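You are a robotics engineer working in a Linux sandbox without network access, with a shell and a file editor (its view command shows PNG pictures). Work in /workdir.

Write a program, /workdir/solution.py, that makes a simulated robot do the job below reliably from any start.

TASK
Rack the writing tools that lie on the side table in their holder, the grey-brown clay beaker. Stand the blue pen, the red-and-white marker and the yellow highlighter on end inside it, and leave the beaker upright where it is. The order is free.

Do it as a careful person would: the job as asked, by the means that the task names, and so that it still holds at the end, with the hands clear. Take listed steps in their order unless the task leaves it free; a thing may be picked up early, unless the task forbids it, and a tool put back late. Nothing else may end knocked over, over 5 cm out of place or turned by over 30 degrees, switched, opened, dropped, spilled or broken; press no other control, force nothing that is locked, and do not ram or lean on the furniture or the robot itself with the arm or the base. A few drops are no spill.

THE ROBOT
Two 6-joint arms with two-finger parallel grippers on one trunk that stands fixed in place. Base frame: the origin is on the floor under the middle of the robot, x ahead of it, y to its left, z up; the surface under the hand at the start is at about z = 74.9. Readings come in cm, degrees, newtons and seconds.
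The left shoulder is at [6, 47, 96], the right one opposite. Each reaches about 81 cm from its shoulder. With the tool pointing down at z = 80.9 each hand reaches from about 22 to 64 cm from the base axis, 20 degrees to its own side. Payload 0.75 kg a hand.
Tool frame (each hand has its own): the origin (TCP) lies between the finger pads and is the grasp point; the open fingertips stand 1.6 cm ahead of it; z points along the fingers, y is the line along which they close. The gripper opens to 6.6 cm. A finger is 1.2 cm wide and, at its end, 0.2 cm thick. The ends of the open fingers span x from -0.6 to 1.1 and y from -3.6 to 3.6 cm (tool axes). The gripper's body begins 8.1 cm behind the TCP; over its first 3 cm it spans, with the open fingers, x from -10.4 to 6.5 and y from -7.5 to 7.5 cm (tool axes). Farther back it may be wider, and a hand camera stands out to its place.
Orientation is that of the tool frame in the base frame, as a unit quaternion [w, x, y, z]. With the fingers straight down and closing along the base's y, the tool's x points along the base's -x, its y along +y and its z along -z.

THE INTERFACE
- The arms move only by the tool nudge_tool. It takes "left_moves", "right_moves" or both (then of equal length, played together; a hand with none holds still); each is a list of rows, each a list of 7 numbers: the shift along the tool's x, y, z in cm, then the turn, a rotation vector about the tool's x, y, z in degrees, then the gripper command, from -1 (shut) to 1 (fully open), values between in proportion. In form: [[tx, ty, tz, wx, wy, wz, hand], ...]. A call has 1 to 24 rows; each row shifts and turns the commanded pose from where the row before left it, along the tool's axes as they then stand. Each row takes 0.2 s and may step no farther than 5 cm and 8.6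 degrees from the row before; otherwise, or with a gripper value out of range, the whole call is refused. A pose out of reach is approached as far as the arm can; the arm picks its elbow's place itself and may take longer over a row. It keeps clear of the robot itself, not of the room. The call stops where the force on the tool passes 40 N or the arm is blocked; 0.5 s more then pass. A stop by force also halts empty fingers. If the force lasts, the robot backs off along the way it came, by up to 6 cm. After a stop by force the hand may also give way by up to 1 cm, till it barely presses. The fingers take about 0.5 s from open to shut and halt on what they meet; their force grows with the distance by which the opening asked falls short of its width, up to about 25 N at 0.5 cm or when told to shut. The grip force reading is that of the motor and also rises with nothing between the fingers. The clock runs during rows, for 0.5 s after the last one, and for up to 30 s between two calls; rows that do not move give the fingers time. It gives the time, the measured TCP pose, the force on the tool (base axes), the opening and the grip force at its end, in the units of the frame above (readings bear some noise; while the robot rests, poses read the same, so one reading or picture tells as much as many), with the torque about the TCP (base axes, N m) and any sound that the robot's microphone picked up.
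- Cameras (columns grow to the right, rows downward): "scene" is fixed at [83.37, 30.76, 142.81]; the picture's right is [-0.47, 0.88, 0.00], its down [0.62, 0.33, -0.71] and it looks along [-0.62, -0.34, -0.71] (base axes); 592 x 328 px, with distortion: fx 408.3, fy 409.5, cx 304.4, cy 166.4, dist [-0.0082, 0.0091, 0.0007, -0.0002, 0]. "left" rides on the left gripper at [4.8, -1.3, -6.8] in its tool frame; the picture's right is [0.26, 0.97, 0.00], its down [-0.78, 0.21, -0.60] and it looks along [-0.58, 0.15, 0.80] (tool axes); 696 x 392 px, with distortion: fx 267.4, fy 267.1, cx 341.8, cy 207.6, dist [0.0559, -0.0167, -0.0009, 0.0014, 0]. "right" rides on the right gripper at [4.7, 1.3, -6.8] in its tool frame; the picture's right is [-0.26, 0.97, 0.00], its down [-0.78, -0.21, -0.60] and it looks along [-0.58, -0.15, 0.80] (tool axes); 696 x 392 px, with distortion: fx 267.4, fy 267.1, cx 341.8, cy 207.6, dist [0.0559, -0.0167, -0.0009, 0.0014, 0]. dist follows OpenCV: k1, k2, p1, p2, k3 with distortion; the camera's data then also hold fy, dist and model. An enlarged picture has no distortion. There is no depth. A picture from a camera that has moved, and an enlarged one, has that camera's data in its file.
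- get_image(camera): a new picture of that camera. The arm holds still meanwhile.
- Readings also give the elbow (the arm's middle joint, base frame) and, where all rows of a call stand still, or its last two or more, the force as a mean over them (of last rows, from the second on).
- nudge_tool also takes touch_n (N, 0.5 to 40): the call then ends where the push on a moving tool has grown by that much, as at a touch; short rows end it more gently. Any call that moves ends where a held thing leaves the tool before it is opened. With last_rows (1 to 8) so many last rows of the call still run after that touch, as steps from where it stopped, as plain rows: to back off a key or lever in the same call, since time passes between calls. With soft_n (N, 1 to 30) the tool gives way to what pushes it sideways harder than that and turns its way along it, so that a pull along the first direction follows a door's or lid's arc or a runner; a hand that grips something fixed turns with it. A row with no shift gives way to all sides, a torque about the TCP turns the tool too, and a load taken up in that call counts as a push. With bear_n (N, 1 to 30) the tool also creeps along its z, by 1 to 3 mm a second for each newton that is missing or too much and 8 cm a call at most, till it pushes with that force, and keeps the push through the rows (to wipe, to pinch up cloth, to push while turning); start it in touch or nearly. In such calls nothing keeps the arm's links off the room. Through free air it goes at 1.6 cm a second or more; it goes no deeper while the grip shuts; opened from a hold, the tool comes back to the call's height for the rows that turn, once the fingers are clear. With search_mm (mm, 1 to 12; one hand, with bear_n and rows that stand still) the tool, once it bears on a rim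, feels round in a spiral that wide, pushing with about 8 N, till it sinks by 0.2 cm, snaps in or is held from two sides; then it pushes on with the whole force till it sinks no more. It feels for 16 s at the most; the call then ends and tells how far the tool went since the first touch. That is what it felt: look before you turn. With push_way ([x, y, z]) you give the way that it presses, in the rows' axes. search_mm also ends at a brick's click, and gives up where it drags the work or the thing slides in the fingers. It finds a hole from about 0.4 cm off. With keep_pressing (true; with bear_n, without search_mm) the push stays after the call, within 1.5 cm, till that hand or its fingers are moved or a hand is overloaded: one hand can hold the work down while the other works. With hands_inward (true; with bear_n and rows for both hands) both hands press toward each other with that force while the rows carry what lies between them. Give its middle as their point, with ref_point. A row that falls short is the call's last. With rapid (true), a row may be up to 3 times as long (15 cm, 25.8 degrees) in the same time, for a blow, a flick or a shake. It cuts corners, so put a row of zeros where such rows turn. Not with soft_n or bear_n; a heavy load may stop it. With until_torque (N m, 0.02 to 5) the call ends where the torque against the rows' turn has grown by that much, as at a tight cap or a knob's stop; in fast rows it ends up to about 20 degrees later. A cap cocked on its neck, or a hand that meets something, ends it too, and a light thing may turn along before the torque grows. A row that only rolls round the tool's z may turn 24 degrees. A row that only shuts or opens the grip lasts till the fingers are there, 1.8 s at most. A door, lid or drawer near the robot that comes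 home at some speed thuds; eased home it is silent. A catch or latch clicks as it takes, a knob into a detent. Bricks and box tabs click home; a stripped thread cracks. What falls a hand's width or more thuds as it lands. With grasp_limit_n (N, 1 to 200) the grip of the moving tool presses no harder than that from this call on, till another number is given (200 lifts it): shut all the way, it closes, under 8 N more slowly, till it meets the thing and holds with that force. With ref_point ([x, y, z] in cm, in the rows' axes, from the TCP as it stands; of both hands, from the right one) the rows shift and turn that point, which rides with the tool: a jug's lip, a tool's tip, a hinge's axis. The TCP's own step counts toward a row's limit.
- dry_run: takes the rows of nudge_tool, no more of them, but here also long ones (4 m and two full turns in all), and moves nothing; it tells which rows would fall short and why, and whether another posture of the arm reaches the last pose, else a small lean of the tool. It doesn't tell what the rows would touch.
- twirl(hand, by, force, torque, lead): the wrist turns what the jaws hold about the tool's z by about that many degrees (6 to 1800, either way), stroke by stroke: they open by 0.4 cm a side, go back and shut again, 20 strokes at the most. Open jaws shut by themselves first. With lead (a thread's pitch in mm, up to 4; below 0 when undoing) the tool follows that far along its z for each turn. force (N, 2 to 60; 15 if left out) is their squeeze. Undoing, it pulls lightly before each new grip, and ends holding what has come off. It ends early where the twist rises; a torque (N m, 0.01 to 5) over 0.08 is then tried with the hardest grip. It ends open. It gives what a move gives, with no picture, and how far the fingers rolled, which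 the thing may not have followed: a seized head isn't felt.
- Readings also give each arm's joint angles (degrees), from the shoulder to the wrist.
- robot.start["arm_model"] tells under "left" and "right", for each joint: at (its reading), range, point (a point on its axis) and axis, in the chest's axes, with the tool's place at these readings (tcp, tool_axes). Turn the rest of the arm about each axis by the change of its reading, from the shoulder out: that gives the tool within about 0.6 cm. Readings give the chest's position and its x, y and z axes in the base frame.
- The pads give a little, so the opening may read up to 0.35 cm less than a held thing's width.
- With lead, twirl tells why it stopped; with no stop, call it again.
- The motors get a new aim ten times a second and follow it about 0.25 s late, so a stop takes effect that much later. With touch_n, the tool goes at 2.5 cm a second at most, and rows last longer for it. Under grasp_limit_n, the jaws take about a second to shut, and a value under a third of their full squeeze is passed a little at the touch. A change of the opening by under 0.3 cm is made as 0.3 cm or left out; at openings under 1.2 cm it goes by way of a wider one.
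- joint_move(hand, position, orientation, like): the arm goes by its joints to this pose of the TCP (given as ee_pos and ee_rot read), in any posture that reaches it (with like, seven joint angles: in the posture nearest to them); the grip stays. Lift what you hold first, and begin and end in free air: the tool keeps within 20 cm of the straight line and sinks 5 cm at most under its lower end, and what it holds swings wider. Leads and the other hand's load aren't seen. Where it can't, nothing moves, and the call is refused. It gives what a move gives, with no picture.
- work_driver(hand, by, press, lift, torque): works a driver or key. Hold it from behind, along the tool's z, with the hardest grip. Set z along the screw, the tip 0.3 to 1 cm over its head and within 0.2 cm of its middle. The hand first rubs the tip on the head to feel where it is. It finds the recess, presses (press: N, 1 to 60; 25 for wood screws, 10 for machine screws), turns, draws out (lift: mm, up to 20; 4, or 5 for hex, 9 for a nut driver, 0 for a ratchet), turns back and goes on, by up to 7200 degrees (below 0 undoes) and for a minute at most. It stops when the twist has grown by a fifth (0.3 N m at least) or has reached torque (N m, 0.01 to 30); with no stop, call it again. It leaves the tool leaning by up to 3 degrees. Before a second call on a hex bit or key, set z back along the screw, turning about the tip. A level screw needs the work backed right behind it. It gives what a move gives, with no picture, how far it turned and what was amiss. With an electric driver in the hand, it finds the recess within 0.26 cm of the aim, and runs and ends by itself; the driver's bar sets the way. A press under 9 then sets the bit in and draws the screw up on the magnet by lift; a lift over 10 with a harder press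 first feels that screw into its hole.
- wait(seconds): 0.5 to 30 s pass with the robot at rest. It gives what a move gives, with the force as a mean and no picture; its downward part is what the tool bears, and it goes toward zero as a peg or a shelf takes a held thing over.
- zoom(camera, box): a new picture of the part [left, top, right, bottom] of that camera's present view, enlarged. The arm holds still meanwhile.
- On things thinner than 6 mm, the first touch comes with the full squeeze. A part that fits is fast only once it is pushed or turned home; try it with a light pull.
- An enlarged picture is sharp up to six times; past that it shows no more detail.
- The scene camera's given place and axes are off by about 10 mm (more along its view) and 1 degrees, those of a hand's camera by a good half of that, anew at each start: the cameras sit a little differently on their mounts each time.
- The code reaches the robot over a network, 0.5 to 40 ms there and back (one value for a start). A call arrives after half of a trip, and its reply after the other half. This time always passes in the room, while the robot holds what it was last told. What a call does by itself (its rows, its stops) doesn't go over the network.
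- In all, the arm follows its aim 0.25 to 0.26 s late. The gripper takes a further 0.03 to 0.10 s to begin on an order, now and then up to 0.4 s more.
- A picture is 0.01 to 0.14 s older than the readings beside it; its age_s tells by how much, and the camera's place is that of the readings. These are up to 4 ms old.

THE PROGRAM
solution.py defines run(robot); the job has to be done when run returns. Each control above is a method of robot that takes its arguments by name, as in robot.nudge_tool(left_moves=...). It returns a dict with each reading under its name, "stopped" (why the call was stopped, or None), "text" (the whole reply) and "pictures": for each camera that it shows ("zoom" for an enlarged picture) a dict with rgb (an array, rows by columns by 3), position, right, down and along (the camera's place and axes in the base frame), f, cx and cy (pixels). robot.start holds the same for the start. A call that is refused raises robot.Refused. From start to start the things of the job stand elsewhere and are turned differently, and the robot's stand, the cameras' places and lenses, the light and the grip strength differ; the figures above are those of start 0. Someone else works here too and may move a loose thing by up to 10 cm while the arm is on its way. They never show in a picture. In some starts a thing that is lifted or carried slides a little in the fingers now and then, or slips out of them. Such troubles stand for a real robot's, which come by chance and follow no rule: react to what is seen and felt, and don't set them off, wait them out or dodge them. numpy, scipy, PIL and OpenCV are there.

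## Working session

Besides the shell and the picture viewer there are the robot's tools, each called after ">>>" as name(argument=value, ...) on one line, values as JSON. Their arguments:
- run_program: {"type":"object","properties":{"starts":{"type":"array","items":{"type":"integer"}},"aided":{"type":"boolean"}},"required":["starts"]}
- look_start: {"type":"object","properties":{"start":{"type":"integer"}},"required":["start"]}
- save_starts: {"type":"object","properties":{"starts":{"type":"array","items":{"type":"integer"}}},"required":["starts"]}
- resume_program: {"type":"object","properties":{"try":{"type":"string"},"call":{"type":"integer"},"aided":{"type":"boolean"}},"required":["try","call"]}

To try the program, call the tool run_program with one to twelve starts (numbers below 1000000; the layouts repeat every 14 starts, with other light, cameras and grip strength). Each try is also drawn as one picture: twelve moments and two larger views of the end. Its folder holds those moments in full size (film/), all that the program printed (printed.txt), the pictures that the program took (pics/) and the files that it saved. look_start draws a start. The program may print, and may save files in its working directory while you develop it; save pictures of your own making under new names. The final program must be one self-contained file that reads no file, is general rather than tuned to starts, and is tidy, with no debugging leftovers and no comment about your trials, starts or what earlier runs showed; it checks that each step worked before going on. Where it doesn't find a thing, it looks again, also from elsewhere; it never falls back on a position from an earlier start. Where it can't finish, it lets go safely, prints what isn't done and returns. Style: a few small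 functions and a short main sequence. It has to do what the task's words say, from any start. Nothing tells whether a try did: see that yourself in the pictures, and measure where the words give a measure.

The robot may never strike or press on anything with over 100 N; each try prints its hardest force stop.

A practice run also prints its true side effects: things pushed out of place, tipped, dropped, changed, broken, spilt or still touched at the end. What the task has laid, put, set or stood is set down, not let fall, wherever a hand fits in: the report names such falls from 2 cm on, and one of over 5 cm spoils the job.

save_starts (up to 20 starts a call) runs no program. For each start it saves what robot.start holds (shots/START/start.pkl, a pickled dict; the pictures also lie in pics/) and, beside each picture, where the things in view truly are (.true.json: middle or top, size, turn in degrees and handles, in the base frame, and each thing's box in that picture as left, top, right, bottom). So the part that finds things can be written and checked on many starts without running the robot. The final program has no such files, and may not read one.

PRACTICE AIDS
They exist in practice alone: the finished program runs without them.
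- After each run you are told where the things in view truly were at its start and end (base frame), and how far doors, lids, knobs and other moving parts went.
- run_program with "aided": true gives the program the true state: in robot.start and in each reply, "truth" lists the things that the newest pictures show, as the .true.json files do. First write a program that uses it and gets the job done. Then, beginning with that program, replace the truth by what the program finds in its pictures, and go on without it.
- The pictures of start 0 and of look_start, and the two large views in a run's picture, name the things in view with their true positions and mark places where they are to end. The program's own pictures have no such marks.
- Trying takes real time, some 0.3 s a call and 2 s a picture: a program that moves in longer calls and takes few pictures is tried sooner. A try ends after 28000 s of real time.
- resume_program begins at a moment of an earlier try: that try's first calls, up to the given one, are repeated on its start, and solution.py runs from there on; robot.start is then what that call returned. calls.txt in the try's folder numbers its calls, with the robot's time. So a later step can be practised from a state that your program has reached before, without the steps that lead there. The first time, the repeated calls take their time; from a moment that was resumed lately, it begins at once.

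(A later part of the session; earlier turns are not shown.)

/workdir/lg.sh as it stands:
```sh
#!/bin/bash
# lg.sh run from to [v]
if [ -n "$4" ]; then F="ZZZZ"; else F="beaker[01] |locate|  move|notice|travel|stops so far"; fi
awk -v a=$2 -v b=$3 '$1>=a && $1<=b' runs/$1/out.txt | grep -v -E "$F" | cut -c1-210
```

```bash
cd /workdir && ./lg.sh 016_start7 40 76 v | cut -c1-250
```

```text
   40    move right [37.1,2.1,76.2] err [0.1,-0.2,0.8] F 12.80 w 3.77 q [52,48,79,28,32,143]
   40   touch [0.0,0.0,-0.4] sink 0.15
   41    move right [37.2,2.1,76.2] err [0.1,-0.1,0.0] F 3.50 w 3.81 q [52,48,78,28,33,143]
   42    move right [37.2,2.1,76.1] err [0.1,-0.2,0.1] F 6.40 w 2.00 q [52,48,78,28,33,144]
   43    move right [37.2,2.1,76.1] err [0.1,-0.2,0.1] F 5.90 w 1.59 q [52,48,78,28,33,144]
   45    move right [36.9,1.7,81.4] err [-0.2,-0.5,-2.6] F -8.20 w 1.55 q [52,42,77,22,41,150]
   45   #30 notice beaker [scene] was 0.79 now 0.77 gap 12.62 TRUE-err [-2.4,-0.9,0.1]
   45  rack highlighter [[0.0,2.7,12.7],[0.0,0.5,0.7]] gate [0.0,0.5,9.5] above [53.8,41.6,60.5,-69.1,74.9,86.5]
   45   travel right spread 13.93 steps 27 [7.3,4.0]
   45   way0 [[39.0,6.0,83.0],[43.0,6.0,91.0],[46.0,5.0,100.0],[48.0,2.0,108.0],[51.0,-1.0,108.0],[53.0,-5.0,101.0],[55.0,-9.0,97.0]]
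   45   way1 [[39.0,6.0,83.0],[43.0,3.0,87.0],[46.0,-1.0,95.0],[48.0,-3.0,101.0],[48.0,-9.0,101.0],[51.0,-8.0,97.0],[55.0,-9.0,97.0]]
   55    move right [54.4,-11.4,100.4] err [0.0,-0.1,0.0] F -1.50 w 1.55 q [54,41,61,-69,74,87]
   55   travel left spread 0.00 steps 10 [7.3,7.3]
   58    move left [46.9,16.3,112.3] err [-0.3,0.4,0.3] F -8.70 w 6.55 q [25,17,63,32,80,-52]
   58   #31 notice beaker [scene] was 0.79 now 0.68 gap 4.17 TRUE-err [-2.4,-0.9,0.1]
   58   #32 beaker0 beaker [scene] score 0.72 TRUE-err [-2.4,-1.0,0.1]
   58   #33 beaker1 beaker [scene] score 0.86 tilt 0.43 TRUE-err [-0.8,-1.0,2.9]
   58   #34 beaker0 beaker [left] score 1.00 TRUE-err [1.4,-1.2,0.1]
   58   #35 beaker1 beaker [left] score 0.91 tilt 1.05 TRUE-err [1.2,-0.2,0.8]
   58   #36 air highlighter [scene,left] support [0.40,0.71] shift [[-1.3,0.1,0.0],[-1.5,-0.2,0.1]] rel [[-1.3,0.7,15.1],[-1.6,2.4,27.1]] TRUE-err [-1.1,-0.2,0.6] REL-err [-0.6,0.4,0.6] foot 89.20
   60    move right [54.2,-11.1,99.4] err [-0.2,0.2,0.1] F -2.20 w 1.55 q [53,45,55,-68,75,83]
   60    move right [54.4,-11.0,96.3] err [-0.1,0.4,0.5] F 5.00 w 1.55 q [53,48,56,-69,74,87]
   60   #37 beaker0 beaker [scene] score 0.67 TRUE-err [-2.3,-1.3,0.1]
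   60   #38 beaker1 beaker [scene] score 0.81 tilt 0.47 TRUE-err [-0.8,-1.0,3.0]
   60   #39 beaker0 beaker [left] score 0.93 TRUE-err [1.3,-1.1,0.1]
   60   #40 beaker1 beaker [left] score 0.83 tilt 0.98 TRUE-err [1.2,-0.2,0.8]
   60   #41 air highlighter [scene,left] support [0.48,0.62] shift [[0.5,-0.3,-0.1],[0.0,0.1,-0.2]] rel [[0.4,0.6,10.9],[0.0,3.1,22.9]] TRUE-err [-0.9,-0.2,0.5] REL-err [-0.3,0.3,0.5] foot 85.10
   60   off gate [0.4,0.1,1.4] 2.41
   62    move right [54.4,-11.1,95.0] err [-0.1,0.3,0.1] F 2.50 w 1.55 q [52,48,58,-67,73,88]
   63    move right [54.5,-11.3,94.1] err [-0.1,0.4,0.1] F 3.60 w 1.55 q [52,48,59,-67,72,89]
   63   #42 beaker0 beaker [scene] score 0.68 TRUE-err [-2.3,-1.2,0.1]
   63   #43 beaker1 beaker [scene] score 0.81 tilt 0.70 TRUE-err [-1.0,-0.9,2.6]
   63   #44 beaker0 beaker [left] score 0.84 TRUE-err [1.4,-0.8,0.1]
   63   #45 beaker1 beaker [left] score 0.65 tilt 7.02 TRUE-err [2.1,-2.9,-2.4]
   63   #46 air highlighter [scene,left] support [0.29,0.64] shift [[0.1,-0.2,-0.1],[0.9,-0.5,0.0]] rel [[0.1,0.4,8.6],[0.9,2.2,20.6]] TRUE-err [-0.3,-0.5,0.4] REL-err [0.2,0.0,0.4] foot 82.90
   65    move right [55.2,-12.0,93.6] err [0.1,0.1,0.6] F 5.50 w 1.55 q [53,48,62,-72,71,95]
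   66    move right [54.8,-11.7,92.5] err [0.1,0.0,0.7] F 4.90 w 1.55 q [53,49,63,-73,71,97]
   66    move right [54.7,-11.6,91.5] err [0.1,0.0,0.7] F 4.30 w 1.55 q [53,50,63,-73,71,98]
   67    move right [54.4,-11.5,90.6] err [0.1,0.0,0.7] F 4.70 w 1.55 q [54,51,63,-73,71,99]
   67   #47 beaker0 beaker [scene] score 0.73 TRUE-err [-2.3,-0.7,0.1]
   67   #48 beaker1 beaker [scene] score 0.78 tilt 0.50 TRUE-err [-0.9,-1.0,2.7]
   67   #49 beaker0 beaker [left] score 0.83 TRUE-err [1.8,-1.2,0.1]
   67   #50 beaker1 beaker [left] score 0.64 tilt 3.47 TRUE-err [1.6,-1.5,0.2]
   67   #51 air highlighter [scene,left] support [0.60,0.63] shift [[0.0,-0.1,1.2],[-1.2,0.2,1.0]] rel [[0.0,0.5,6.3],[-1.2,2.7,18.2]] TRUE-err [-0.8,-0.3,1.6] REL-err [-0.3,0.2,1.6] foot 79.30
   69    move right [53.3,-11.1,89.3] err [-0.2,0.1,0.3] F 3.10 w 1.55 q [53,52,60,-67,71,93]
   70    move right [53.6,-11.3,88.5] err [-0.2,0.1,0.1] F 4.30 w 1.55 q [53,53,60,-67,70,93]
   70    move right [53.8,-11.4,87.8] err [-0.2,0.0,0.1] F 3.40 w 1.55 q [52,54,60,-67,70,94]
   71    move right [54.1,-11.5,86.9] err [-0.2,-0.1,0.1] F 4.90 w 1.55 q [52,54,59,-67,70,95]
   72    move right [54.3,-11.3,86.8] err [-0.1,0.0,0.8] F 7.60 w 1.55 q [52,55,58,-68,69,95]
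   72    move right [54.8,-11.3,86.7] err [0.3,0.2,2.0] F 13.20 w 1.59 q [52,56,58,-69,69,95]
   72   bottom [[0.4,0.0,1.5],[0.7,0.0,1.5]]
   72   #52 release highlighter [scene,left] rel [[0.4,2.7,14.2],[0.7,0.5,2.2]] TRUE-err [-0.4,-0.4,1.4] REL-err [0.1,0.1,1.4] foot 75.50
   72 !! Setback: the highlighter met something on its way into the beaker.
   75    move right [54.6,-11.3,94.3] err [0.1,0.2,-2.6] F -9.20 w 1.55 q [52,50,53,-64,74,82]
   75   travel left spread 0.00 steps 6 [7.3,7.3]
   76    move left [42.7,14.0,116.6] err [0.5,0.0,-1.4] F -9.30 w 6.55 q [34,14,56,21,87,-29]
   76   #53 beaker0 beaker [scene] score 0.69 TRUE-err [-2.4,-1.0,0.1]
   76   #54 beaker1 beaker [scene] score 0.83 tilt 0.37 TRUE-err [-0.9,-0.9,2.6]
   76   #55 beaker0 beaker [left] score 0.77 TRUE-err [1.5,-1.4,0.1]
   76   #56 beaker1 beaker [left] score 0.64 tilt 2.97 TRUE-err [1.1,-0.1,1.4]
   76   beaker [55.0,-14.8,74.9] [scene,left] [[-0.3,0.0,2.6],[0.3,0.0,1.8]]
   76   #57 locate marker [scene] score 0.42 TRUE-err [-0.9,-1.4,0.0]
   76   #58 locate marker [left] score 0.70 TRUE-err [-1.1,-1.5,0.0]
   76   verdict marker standing 0 lying 1.12
   76   #59 locate pen [scene] score 0.39 TRUE-err [-0.7,-0.9,0.0]
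   76   #60 locate pen [left] score 0.16 TRUE-err [-1.5,-1.4,0.0]
   76   verdict pen standing 0 lying 0.39
   76   #61 locate bottle [scene] score 0.24 TRUE-err [-9.0,-5.6,0.1]
   76   #62 locate bottle [left] score 0.02 TRUE-err [-1.5,-2.0,0.1]
   76   #63 pose beaker [] rel [[0.0,0.0,0.0],[0.0,0.0,9.5]] TRUE-err [-0.8,-1.3,0.1] REL-err [0.0,0.0,0.0] foot 74.90
   76   #64 pose bottle [] rel [[2.2,-11.6,0.0],[2.2,-11.6,27.0]] TRUE-err [1.3,-2.3,0.1] REL-err [2.1,-0.9,0.1] foot 74.90
   76   #65 pose marker [] rel [[-19.7,-1.2,0.9],[-9.2,7.3,0.9]] TRUE-err [-1.0,-1.5,0.0] REL-err [-0.2,-0.1,0.0] foot 74.90
   76   #66 pose pen [] rel [[-26.7,6.6,0.5],[-22.0,-6.8,0.5]] TRUE-err [-0.7,-0.9,0.0] REL-err [0.0,0.4,0.0] foot 74.90
   76   #67 notice beaker [scene] was 0.69 now 0.68 gap 2.25 TRUE-err [-2.4,-1.0,0.1]
   76  rack highlighter [[-2.3,1.3,12.7],[-0.4,0.2,0.7]] gate [-0.8,0.5,9.5] above [54.3,43.1,60.3,-69.6,80.3,99.6]
   76   travel right spread 0.00 steps 6 [1.4,4.0]
   76   way0 [[55.0,-13.0,93.0],[55.0,-13.0,94.0],[55.0,-13.0,94.0],[54.0,-13.0,95.0],[54.0,-13.0,95.0],[54.0,-14.0,95.0],[53.0,-14.0,96.0]]
   76   way1 [[55.0,-13.0,93.0],[55.0,-13.0,94.0],[55.0,-13.0,94.0],[54.0,-13.0,95.0],[54.0,-13.0,95.0],[54.0,-14.0,95.0],[53.0,-14.0,96.0]]
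```

```bash
cd /workdir && ./lg.sh 016_start24 44 96 v | grep -v ' move ' | cut -c1-250
```

```text
   60   travel right spread 0.00 steps 10 [7.3,7.3]
   63   #33 notice beaker [scene] was 0.92 now 0.87 gap 9.78 TRUE-err [0.1,1.5,0.1]
   63   #34 notice bottle [scene] was 0.79 now 0.73 gap 11.90 TRUE-err [0.4,1.8,0.1]
   63   #35 beaker0 beaker [scene] score 0.86 TRUE-err [0.3,1.6,0.1]
   63   #36 beaker1 beaker [scene] score 0.85 tilt 0.95 TRUE-err [-0.1,1.0,-1.5]
   63   #37 beaker0 beaker [right] score 0.80 TRUE-err [1.1,-3.7,0.1]
   63   #38 beaker1 beaker [right] score 0.82 tilt 3.10 TRUE-err [1.6,-1.5,-2.0]
   63   #39 air highlighter [scene,right] support [0.52,0.76] shift [[-1.0,0.5,-0.1],[-1.1,-0.1,-0.3]] rel [[-1.0,0.2,14.9],[-1.0,-2.6,26.8]] TRUE-err [-0.9,0.3,0.4] REL-err [-0.2,-0.5,0.4] foot 89.20
   65   #40 beaker0 beaker [scene] score 0.87 TRUE-err [0.1,1.6,0.1]
   65   #41 beaker1 beaker [scene] score 0.82 tilt 0.88 TRUE-err [0.0,1.1,-1.2]
   65   #42 beaker0 beaker [right] score 0.68 TRUE-err [1.2,-3.7,0.1]
   65   #43 beaker1 beaker [right] score 0.68 tilt 3.18 TRUE-err [1.6,-1.4,-2.1]
   65   #44 air highlighter [scene,right] support [0.63,0.73] shift [[0.1,0.4,-0.2],[0.0,0.2,-0.2]] rel [[0.1,-0.4,10.4],[-0.1,-2.7,22.4]] TRUE-err [-0.8,0.5,0.2] REL-err [-0.1,-0.3,0.2] foot 84.90
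   65   off gate [0.1,0.1,0.9] 1.29
   67   #45 beaker0 beaker [scene] score 0.85 TRUE-err [0.2,1.4,0.1]
   67   #46 beaker1 beaker [scene] score 0.77 tilt 1.05 TRUE-err [-1.0,-0.1,-3.1]
   67   #47 beaker0 beaker [right] score 0.62 TRUE-err [1.2,-3.7,0.1]
   67   #48 beaker1 beaker [right] score 0.58 tilt 2.05 TRUE-err [1.9,-0.3,-3.0]
   67   #49 air highlighter [scene,right] support [0.62,0.74] shift [[-0.2,-0.8,0.5],[-0.1,0.0,0.6]] rel [[-0.2,-1.3,9.6],[-0.2,-2.7,21.7]] TRUE-err [-1.0,0.1,0.9] REL-err [-0.3,-0.7,0.9] foot 83.50
   71   #50 beaker0 beaker [scene] score 0.83 TRUE-err [0.1,1.5,0.1]
   71   #51 beaker1 beaker [scene] score 0.75 tilt 1.31 TRUE-err [-0.5,0.5,-2.6]
   71   #52 beaker0 beaker [right] score 0.52 TRUE-err [1.0,-3.2,0.1]
   71   #53 beaker1 beaker [right] score 0.44 tilt 4.65 TRUE-err [1.8,-0.9,-2.7]
   71   travel right spread 0.00 steps 24 [7.3,7.3]
   77   #54 beaker0 beaker [right] score 0.29 TRUE-err [-4.3,-4.8,0.1]
   77   travel right spread 0.00 steps 34 [7.3,7.3]
   85   #55 beaker0 beaker [right] score 0.53 TRUE-err [-2.0,-8.4,0.1]
   85   #56 beaker1 beaker [right] score 0.36 tilt 1.69 TRUE-err [-1.8,-9.6,1.0]
   85   travel right spread 0.00 steps 36 [7.3,7.3]
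   94   #57 beaker0 beaker [right] score 0.20 TRUE-err [-2.2,-1.7,0.1]
   94 !! Setback: the highlighter is not seen over the beaker.
```

```bash
cd /workdir && python3 show.py 4 420 016_start24:43,48,53,54,56,57 016_start7:40,45,50,51
```

```text
(no output)
```

View /workdir/pics/a.png

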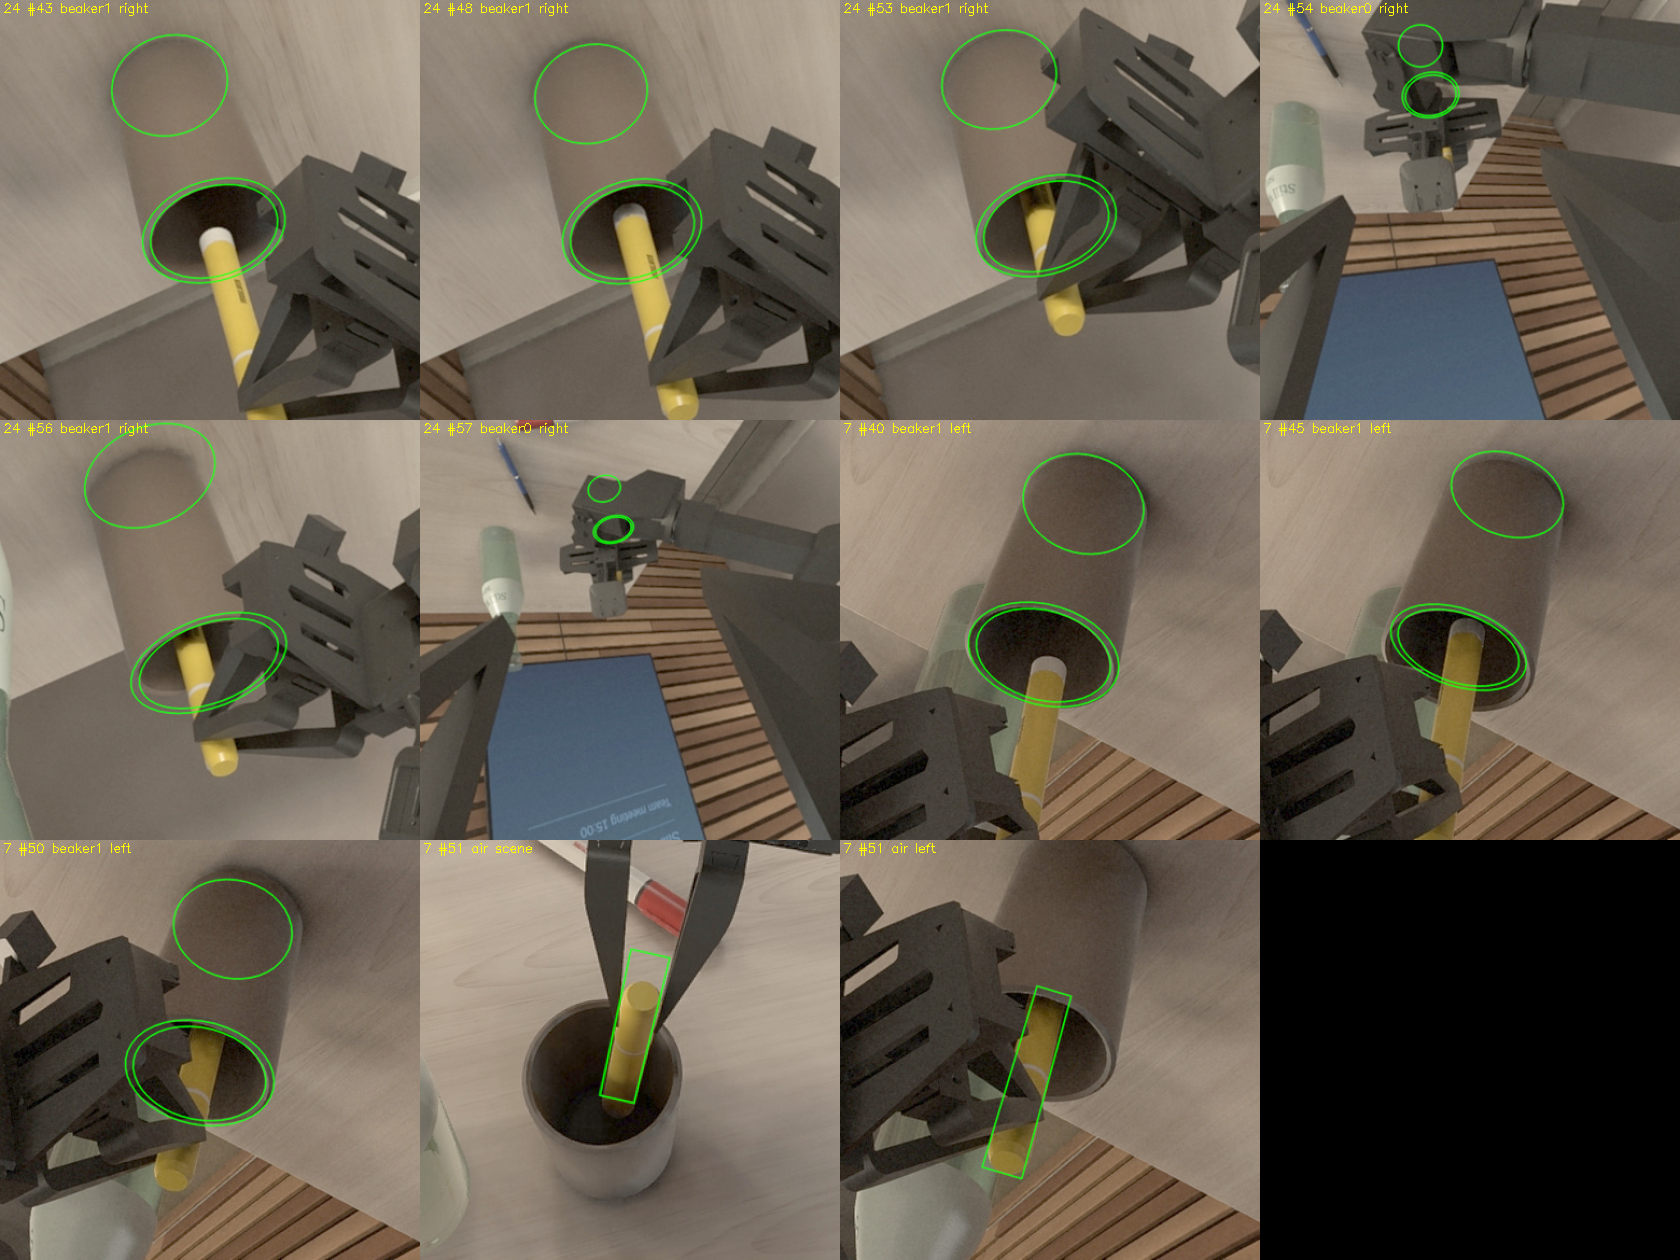

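```bash
cd /workdir && ./lg.sh 016_start10 60 84 v | grep -v 'beaker0' | cut -c1-250
```

```text
   61    move left [48.3,12.9,100.0] err [0.1,0.2,0.0] F 2.00 w 1.56 q [60,41,75,-85,90,107]
   61   travel right spread 0.00 steps 10 [7.3,7.3]
   64    move right [45.8,-15.8,112.3] err [-0.3,-0.3,0.3] F -9.40 w 6.56 q [25,20,59,35,87,-59]
   64   #35 notice beaker [scene] was 0.83 now 0.66 gap 5.29 TRUE-err [-0.3,-1.6,0.1]
   64   #36 notice marker [scene] was 0.50 now 0.01 gap -0.89 TRUE-err [-0.3,-1.4,0.0]
   64   #37 notice bottle [scene] was 0.69 now 0.66 gap 12.69 TRUE-err [-0.8,-2.7,0.1]
   64   #39 beaker1 beaker [scene] score 0.87 tilt 0.55 TRUE-err [0.3,-0.7,1.9]
   64   #41 beaker1 beaker [right] score 0.93 tilt 4.87 TRUE-err [1.1,-1.1,-3.0]
   64   #42 air highlighter [scene,right] support [0.55,0.73] shift [[-0.4,0.6,-0.3],[-0.5,0.5,-0.3]] rel [[-0.4,0.2,14.7],[-0.3,-2.0,26.7]] TRUE-err [-0.4,0.6,0.0] REL-err [0.0,0.2,0.0] foot 89.40
   65    move left [48.0,12.9,99.0] err [0.0,0.2,0.0] F 1.80 w 1.56 q [60,43,73,-85,90,107]
   66    move left [48.1,12.8,95.9] err [0.1,0.1,0.3] F 2.90 w 1.56 q [60,47,73,-85,90,111]
   66   #44 beaker1 beaker [scene] score 0.86 tilt 0.42 TRUE-err [0.5,-0.6,2.4]
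   66   #46 beaker1 beaker [right] score 0.76 tilt 4.65 TRUE-err [1.1,-1.2,-3.0]
   66   #47 air highlighter [scene,right] support [0.63,0.71] shift [[0.0,0.0,-0.1],[0.0,-0.1,-0.1]] rel [[-0.1,-0.4,10.5],[0.0,-2.7,22.5]] TRUE-err [-0.4,0.5,0.0] REL-err [0.1,0.2,0.0] foot 85.20
   66   off gate [-0.1,0.1,1.0] 0.74
   68    move left [48.2,12.6,94.4] err [0.2,0.0,0.6] F 4.30 w 1.56 q [60,48,73,-85,90,114]
   68   #49 beaker1 beaker [scene] score 0.85 tilt 0.94 TRUE-err [0.3,-0.7,1.8]
   68   #51 beaker1 beaker [right] score 0.64 tilt 3.37 TRUE-err [1.1,-1.4,-2.8]
   68   #52 air highlighter [scene,right] support [0.63,0.71] shift [[-0.2,-0.5,0.8],[-0.2,-0.5,0.8]] rel [[-0.1,-1.2,9.7],[-0.1,-3.3,21.8]] TRUE-err [-0.5,0.0,0.7] REL-err [-0.1,-0.3,0.7] foot 83.70
   70    move left [48.0,12.0,93.4] err [0.1,-0.2,0.5] F 4.20 w 1.56 q [60,50,73,-85,89,115]
   70    move left [48.0,12.2,92.6] err [0.1,-0.2,0.5] F 4.80 w 1.56 q [60,50,73,-85,89,116]
   71    move left [48.1,12.6,91.6] err [0.1,-0.1,0.5] F 2.90 w 1.56 q [60,51,74,-85,89,117]
   72    move left [48.1,12.7,90.6] err [0.1,-0.1,0.5] F 4.10 w 1.56 q [60,52,74,-85,89,118]
   73    move left [48.1,12.8,89.8] err [0.1,0.0,0.5] F 4.10 w 1.56 q [60,53,74,-85,88,119]
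   73   #54 beaker1 beaker [scene] score 0.78 tilt 0.86 TRUE-err [-0.1,-0.9,0.5]
   73   #56 beaker1 beaker [right] score 0.45 tilt 3.75 TRUE-err [0.9,-1.5,-2.6]
   73   #57 air highlighter [scene,right] support [0.49,0.78] shift [[0.1,0.0,0.4],[0.1,0.0,0.4]] rel [[0.0,-0.4,5.5],[0.0,-2.5,17.5]] TRUE-err [-0.4,0.0,1.1] REL-err [0.0,-0.4,1.1] foot 79.10
   74    move left [48.1,12.9,88.7] err [0.0,0.1,0.4] F 5.00 w 1.56 q [60,54,74,-86,88,120]
   75    move left [48.1,13.0,87.7] err [0.0,0.2,0.2] F 6.70 w 1.56 q [60,55,74,-86,88,121]
   76    move left [48.1,12.9,86.8] err [0.0,0.3,0.2] F 7.00 w 1.56 q [60,57,73,-86,88,121]
   76    move left [48.2,12.8,86.2] err [0.1,0.2,0.4] F 7.80 w 1.56 q [60,58,72,-86,88,122]
   77    move left [48.4,12.5,86.1] err [0.3,-0.1,1.4] F 16.50 w 1.56 q [60,59,71,-86,89,122]
   77   bottom [[0.2,-0.2,1.1],[0.3,-0.1,1.1]]
   77   #58 release highlighter [scene,right] rel [[0.2,-2.9,13.8],[0.3,-0.6,1.8]] TRUE-err [-0.4,-0.1,1.0] REL-err [0.1,-0.5,1.0] foot 75.50
   78    move left [48.3,12.5,86.1] err [0.2,0.0,-0.5] F -4.20 w 1.56 q [60,58,72,-86,89,122]
   78 !! TRUE moved clay beaker [49.40,14.90,79.80] 3
   79    move left [48.2,12.5,86.2] err [0.2,-0.1,-0.4] F -1.30 w 2.84 q [60,58,72,-86,89,122]
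   79 !! TRUE moved clay beaker [49.20,15.20,79.60] 0
   80    move left [48.2,11.5,92.3] err [0.1,0.4,-2.1] F -7.30 w 2.84 q [61,52,70,-85,90,112]
   80   #59 left highlighter [scene,right] TRUE-err [0.8,-0.1,1.1]
   82    move left [44.9,9.2,96.2] err [0.2,0.2,-2.2] F -7.50 w 2.84 q [65,49,69,-83,94,107]
   82   travel left spread 0.00 steps 40 [7.3,7.3]
```

```bash
cd /workdir && ./lg.sh 016_start5 118 138 v | grep -v 'beaker0' | cut -c1-250;  ./lg.sh 016_start35 210 232 v | grep -v 'beaker0' | cut -c1-250
```

```text
  120    move right [41.7,-26.7,117.2] err [0.4,0.2,-0.8] F 12.80 w 6.57 q [20,0,73,20,89,-33]
  120   #87 beaker1 beaker [right] score 0.83 tilt 0.86 TRUE-err [0.6,-0.9,1.2]
  120   #88 air highlighter [right,right] support [0.85,0.96] shift [[0.0,-0.1,0.0],[0.0,-0.1,0.0]] rel [[-0.2,2.7,23.1],[0.1,0.4,11.1]] TRUE-err [-1.1,0.6,0.3] REL-err [-0.2,-0.1,0.3] foot 85.50
  120   off gate [0.1,-0.1,1.6] 1.11
  122    move left [56.6,-1.5,95.5] err [-0.1,-0.2,0.8] F 2.70 w 1.47 q [31,54,50,80,45,-76]
  123    move left [56.6,-1.4,94.8] err [-0.1,-0.1,1.1] F 4.80 w 1.47 q [31,55,50,81,45,-79]
  123   #90 beaker1 beaker [scene] score 0.65 tilt 0.44 TRUE-err [-1.2,-0.5,-1.3]
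  123   #92 beaker1 beaker [right] score 0.84 tilt 1.18 TRUE-err [0.7,-0.9,1.2]
  123   #93 air highlighter [scene,right] support [0.18,0.99] shift [[0.0,0.0,-0.1],[0.0,0.2,-0.2]] rel [[-0.1,2.8,20.9],[0.0,0.8,8.9]] TRUE-err [-1.0,0.7,0.1] REL-err [-0.1,0.0,0.1] foot 83.40
  124    move left [56.6,-1.4,93.9] err [-0.1,-0.1,1.2] F 4.30 w 1.47 q [31,56,51,84,45,-82]
  125    move left [56.6,-1.3,92.9] err [-0.1,-0.1,1.2] F 5.10 w 1.47 q [31,56,52,86,44,-84]
  126    move left [56.6,-1.3,91.7] err [0.0,0.0,1.0] F 4.40 w 1.47 q [31,57,52,87,44,-86]
  126    move left [56.6,-1.4,90.9] err [0.1,0.0,1.0] F 4.70 w 1.47 q [31,58,52,87,44,-86]
  126   #95 beaker1 beaker [scene] score 0.67 tilt 0.74 TRUE-err [-1.2,-0.4,-1.1]
  126   #97 beaker1 beaker [right] score 0.82 tilt 1.64 TRUE-err [0.7,-0.9,1.2]
  126   #98 air highlighter [scene,right] support [0.11,0.90] shift [[-0.2,0.0,-0.2],[-0.2,0.0,-0.2]] rel [[-0.3,2.8,16.8],[-0.1,0.6,4.8]] TRUE-err [-1.0,0.6,0.3] REL-err [-0.1,-0.1,0.3] foot 79.20
  128    move left [56.4,-1.3,89.5] err [0.0,0.0,0.4] F 6.80 w 1.47 q [31,60,52,88,44,-87]
  129    move left [56.5,-1.4,89.1] err [0.0,0.0,0.4] F 6.70 w 1.47 q [31,60,52,89,44,-88]
  130    move left [56.5,-1.4,88.4] err [0.0,0.0,0.5] F 6.60 w 1.47 q [31,61,51,89,44,-88]
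  130    move left [56.6,-1.5,87.5] err [0.1,0.0,0.4] F 7.00 w 1.47 q [31,62,50,90,44,-89]
  131    move left [56.6,-1.5,87.3] err [0.1,0.0,1.0] F 9.10 w 1.47 q [31,63,50,91,44,-90]
  131   bottom [[-0.1,0.0,0.5],[0.0,-0.1,0.5]]
  131   #99 release highlighter [scene,right] rel [[-0.1,2.7,13.2],[0.0,0.4,1.2]] TRUE-err [-0.9,0.6,0.1] REL-err [0.1,-0.1,0.1] foot 75.70
  132    move left [56.6,-1.4,87.3] err [0.1,0.0,-0.4] F 1.30 w 1.47 q [31,63,50,90,44,-89]
  132 !! TRUE moved clay beaker [58.00,-5.40,79.80] 3
  133    move left [56.6,-1.5,87.4] err [0.0,0.0,-0.3] F 2.90 w 2.84 q [31,63,50,90,45,-89]
  133 !! TRUE moved clay beaker [57.70,-5.50,79.60] 0
  134    move left [56.6,0.1,93.4] err [0.1,0.1,-2.2] F -7.60 w 2.87 q [30,55,53,83,46,-80]
  134   #100 left highlighter [scene,right] TRUE-err [0.5,1.2,0.4]
  136    move left [55.8,3.6,97.8] err [0.1,-0.1,-1.8] F -5.80 w 2.87 q [27,45,62,82,49,-80]
  136   travel left spread 0.00 steps 18 [7.3,7.3]
  211    move right [51.9,-16.9,104.9] err [-0.4,-0.2,0.0] F -2.30 w 0.82 q [45,16,92,-65,38,91]
  212    move right [52.3,-16.7,102.3] err [0.0,0.1,0.8] F 6.40 w 0.82 q [45,18,93,-72,37,99]
  212   #166 beaker1 beaker [scene] score 0.75 tilt 0.92 TRUE-err [0.5,-1.4,0.4]
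  212   #168 beaker1 beaker [left] score 0.72 tilt 2.96 TRUE-err [0.8,-1.4,0.9]
  212   #169 air pen [scene,left] support [0.39,0.76] shift [[0.0,0.3,-0.3],[0.5,-0.4,-0.4]] rel [[-1.7,-0.3,15.1],[-1.5,-3.0,29.0]] TRUE-err [-0.7,-1.2,-0.5] REL-err [-0.3,-0.2,-0.5] foot 90.30
  212   off gate [0.3,0.5,5.6] 3.84
  214    move right [51.9,-16.8,103.0] err [0.0,0.0,-2.1] F -9.50 w 0.82 q [46,18,92,-69,41,93]
  215    move right [52.0,-16.9,102.2] err [0.0,-0.1,0.6] F 5.40 w 0.82 q [46,18,95,-76,39,101]
  215   #171 beaker1 beaker [scene] score 0.74 tilt 0.88 TRUE-err [0.5,-1.3,0.6]
  215   #173 beaker1 beaker [left] score 0.73 tilt 2.72 TRUE-err [1.0,-1.6,0.7]
  215   #174 air pen [scene,left] support [0.39,0.76] shift [[0.1,0.1,0.1],[0.3,0.1,0.1]] rel [[-2.0,-0.8,15.0],[-2.0,-2.8,29.0]] TRUE-err [-0.5,-1.1,-0.3] REL-err [-0.1,-0.2,-0.3] foot 90.10
  215   off gate [0.0,0.0,5.5] 0.87
  217    move right [52.3,-16.7,100.9] err [0.2,0.0,0.6] F 4.90 w 0.82 q [46,19,96,-80,39,106]
  218    move right [52.2,-16.8,99.8] err [0.2,0.0,0.7] F 5.40 w 0.82 q [46,20,97,-82,39,109]
  218    move right [52.1,-16.9,98.6] err [0.2,-0.1,0.7] F 6.80 w 0.82 q [46,21,99,-85,39,113]
  219    move right [52.1,-16.9,97.4] err [0.3,-0.1,0.7] F 5.00 w 0.82 q [46,22,100,-88,39,116]
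  220    move right [51.9,-16.7,96.1] err [0.2,0.0,0.7] F 5.30 w 0.82 q [47,23,100,-90,39,120]
  220   #176 beaker1 beaker [scene] score 0.73 tilt 0.94 TRUE-err [0.5,-1.4,0.4]
  220   #178 beaker1 beaker [left] score 0.71 tilt 3.07 TRUE-err [0.9,-1.0,1.1]
  220   #179 air pen [scene,left] support [0.50,0.57] shift [[-0.3,0.1,0.1],[0.4,0.5,0.1]] rel [[-2.4,-0.5,9.0],[-2.0,-2.1,23.1]] TRUE-err [-0.3,-0.7,0.0] REL-err [0.1,0.3,0.0] foot 83.90
  222    move right [52.1,-16.2,95.3] err [0.3,0.1,0.7] F 6.10 w 0.82 q [47,24,102,-98,40,129]
  222    move right [52.0,-16.3,94.5] err [0.2,0.2,0.6] F 5.50 w 0.82 q [47,25,103,-100,40,131]
  223    move right [51.9,-16.3,93.7] err [0.2,0.2,0.6] F 5.30 w 0.82 q [47,26,103,-101,40,133]
  224    move right [51.9,-16.4,92.9] err [0.1,0.3,0.6] F 4.20 w 0.82 q [47,27,104,-103,40,135]
  225    move right [51.8,-16.5,92.3] err [0.1,0.3,0.8] F 5.60 w 0.82 q [47,27,104,-104,41,137]
  225   #181 beaker1 beaker [scene] score 0.69 tilt 0.45 TRUE-err [-0.4,-2.1,-1.4]
  225   #183 beaker1 beaker [left] score 0.64 tilt 1.18 TRUE-err [-0.1,-0.5,2.0]
  225   #184 air pen [scene,left] support [0.33,0.54] shift [[0.1,-0.2,-0.1],[-0.2,-0.4,-0.2]] rel [[-2.0,-0.5,5.1],[-2.5,-2.8,19.1]] TRUE-err [-0.2,-0.7,-0.1] REL-err [0.2,0.2,0.0] foot 80.00
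  225 !! TRUE moved clay beaker [55.60,-13.70,79.80] 3
  226    move right [51.7,-16.9,91.2] err [0.0,0.0,0.5] F 4.10 w 0.82 q [47,28,104,-104,41,137]
  227    move right [51.8,-16.8,90.2] err [-0.1,-0.2,0.3] F 4.30 w 0.82 q [47,30,104,-104,41,137]
  227 !! TRUE moved clay beaker [55.70,-13.60,79.70] 1
  228    move right [52.0,-16.6,89.5] err [0.0,-0.3,0.3] F 5.50 w 0.82 q [47,31,103,-105,41,138]
  229    move right [51.9,-16.3,88.7] err [0.0,-0.2,0.3] F 5.30 w 0.82 q [47,32,103,-105,41,139]
  230    move right [52.0,-16.1,87.8] err [0.0,-0.2,0.2] F 5.50 w 0.82 q [47,34,102,-106,42,140]
  230   bottom [[0.0,-0.1,-0.1],[-0.1,-0.1,-0.1]]
  230   #185 release pen [scene,left] rel [[-2.2,-2.1,14.7],[-2.0,-0.1,0.6]] TRUE-err [-0.3,-0.7,-0.2] REL-err [0.1,0.2,-0.2] foot 75.50
  230    move right [52.0,-16.2,87.8] err [0.0,-0.2,-0.6] F -1.30 w 0.82 q [47,34,102,-106,42,140]
  232    move right [51.9,-16.1,87.8] err [-0.1,-0.2,-0.6] F 0.00 w 2.22 q [47,34,102,-105,42,139]
```

```bash
cd /workdir && python3 show.py 3 600 016_start5:99 016_start10:58 016_start35:185
```

```text
(no output)
```

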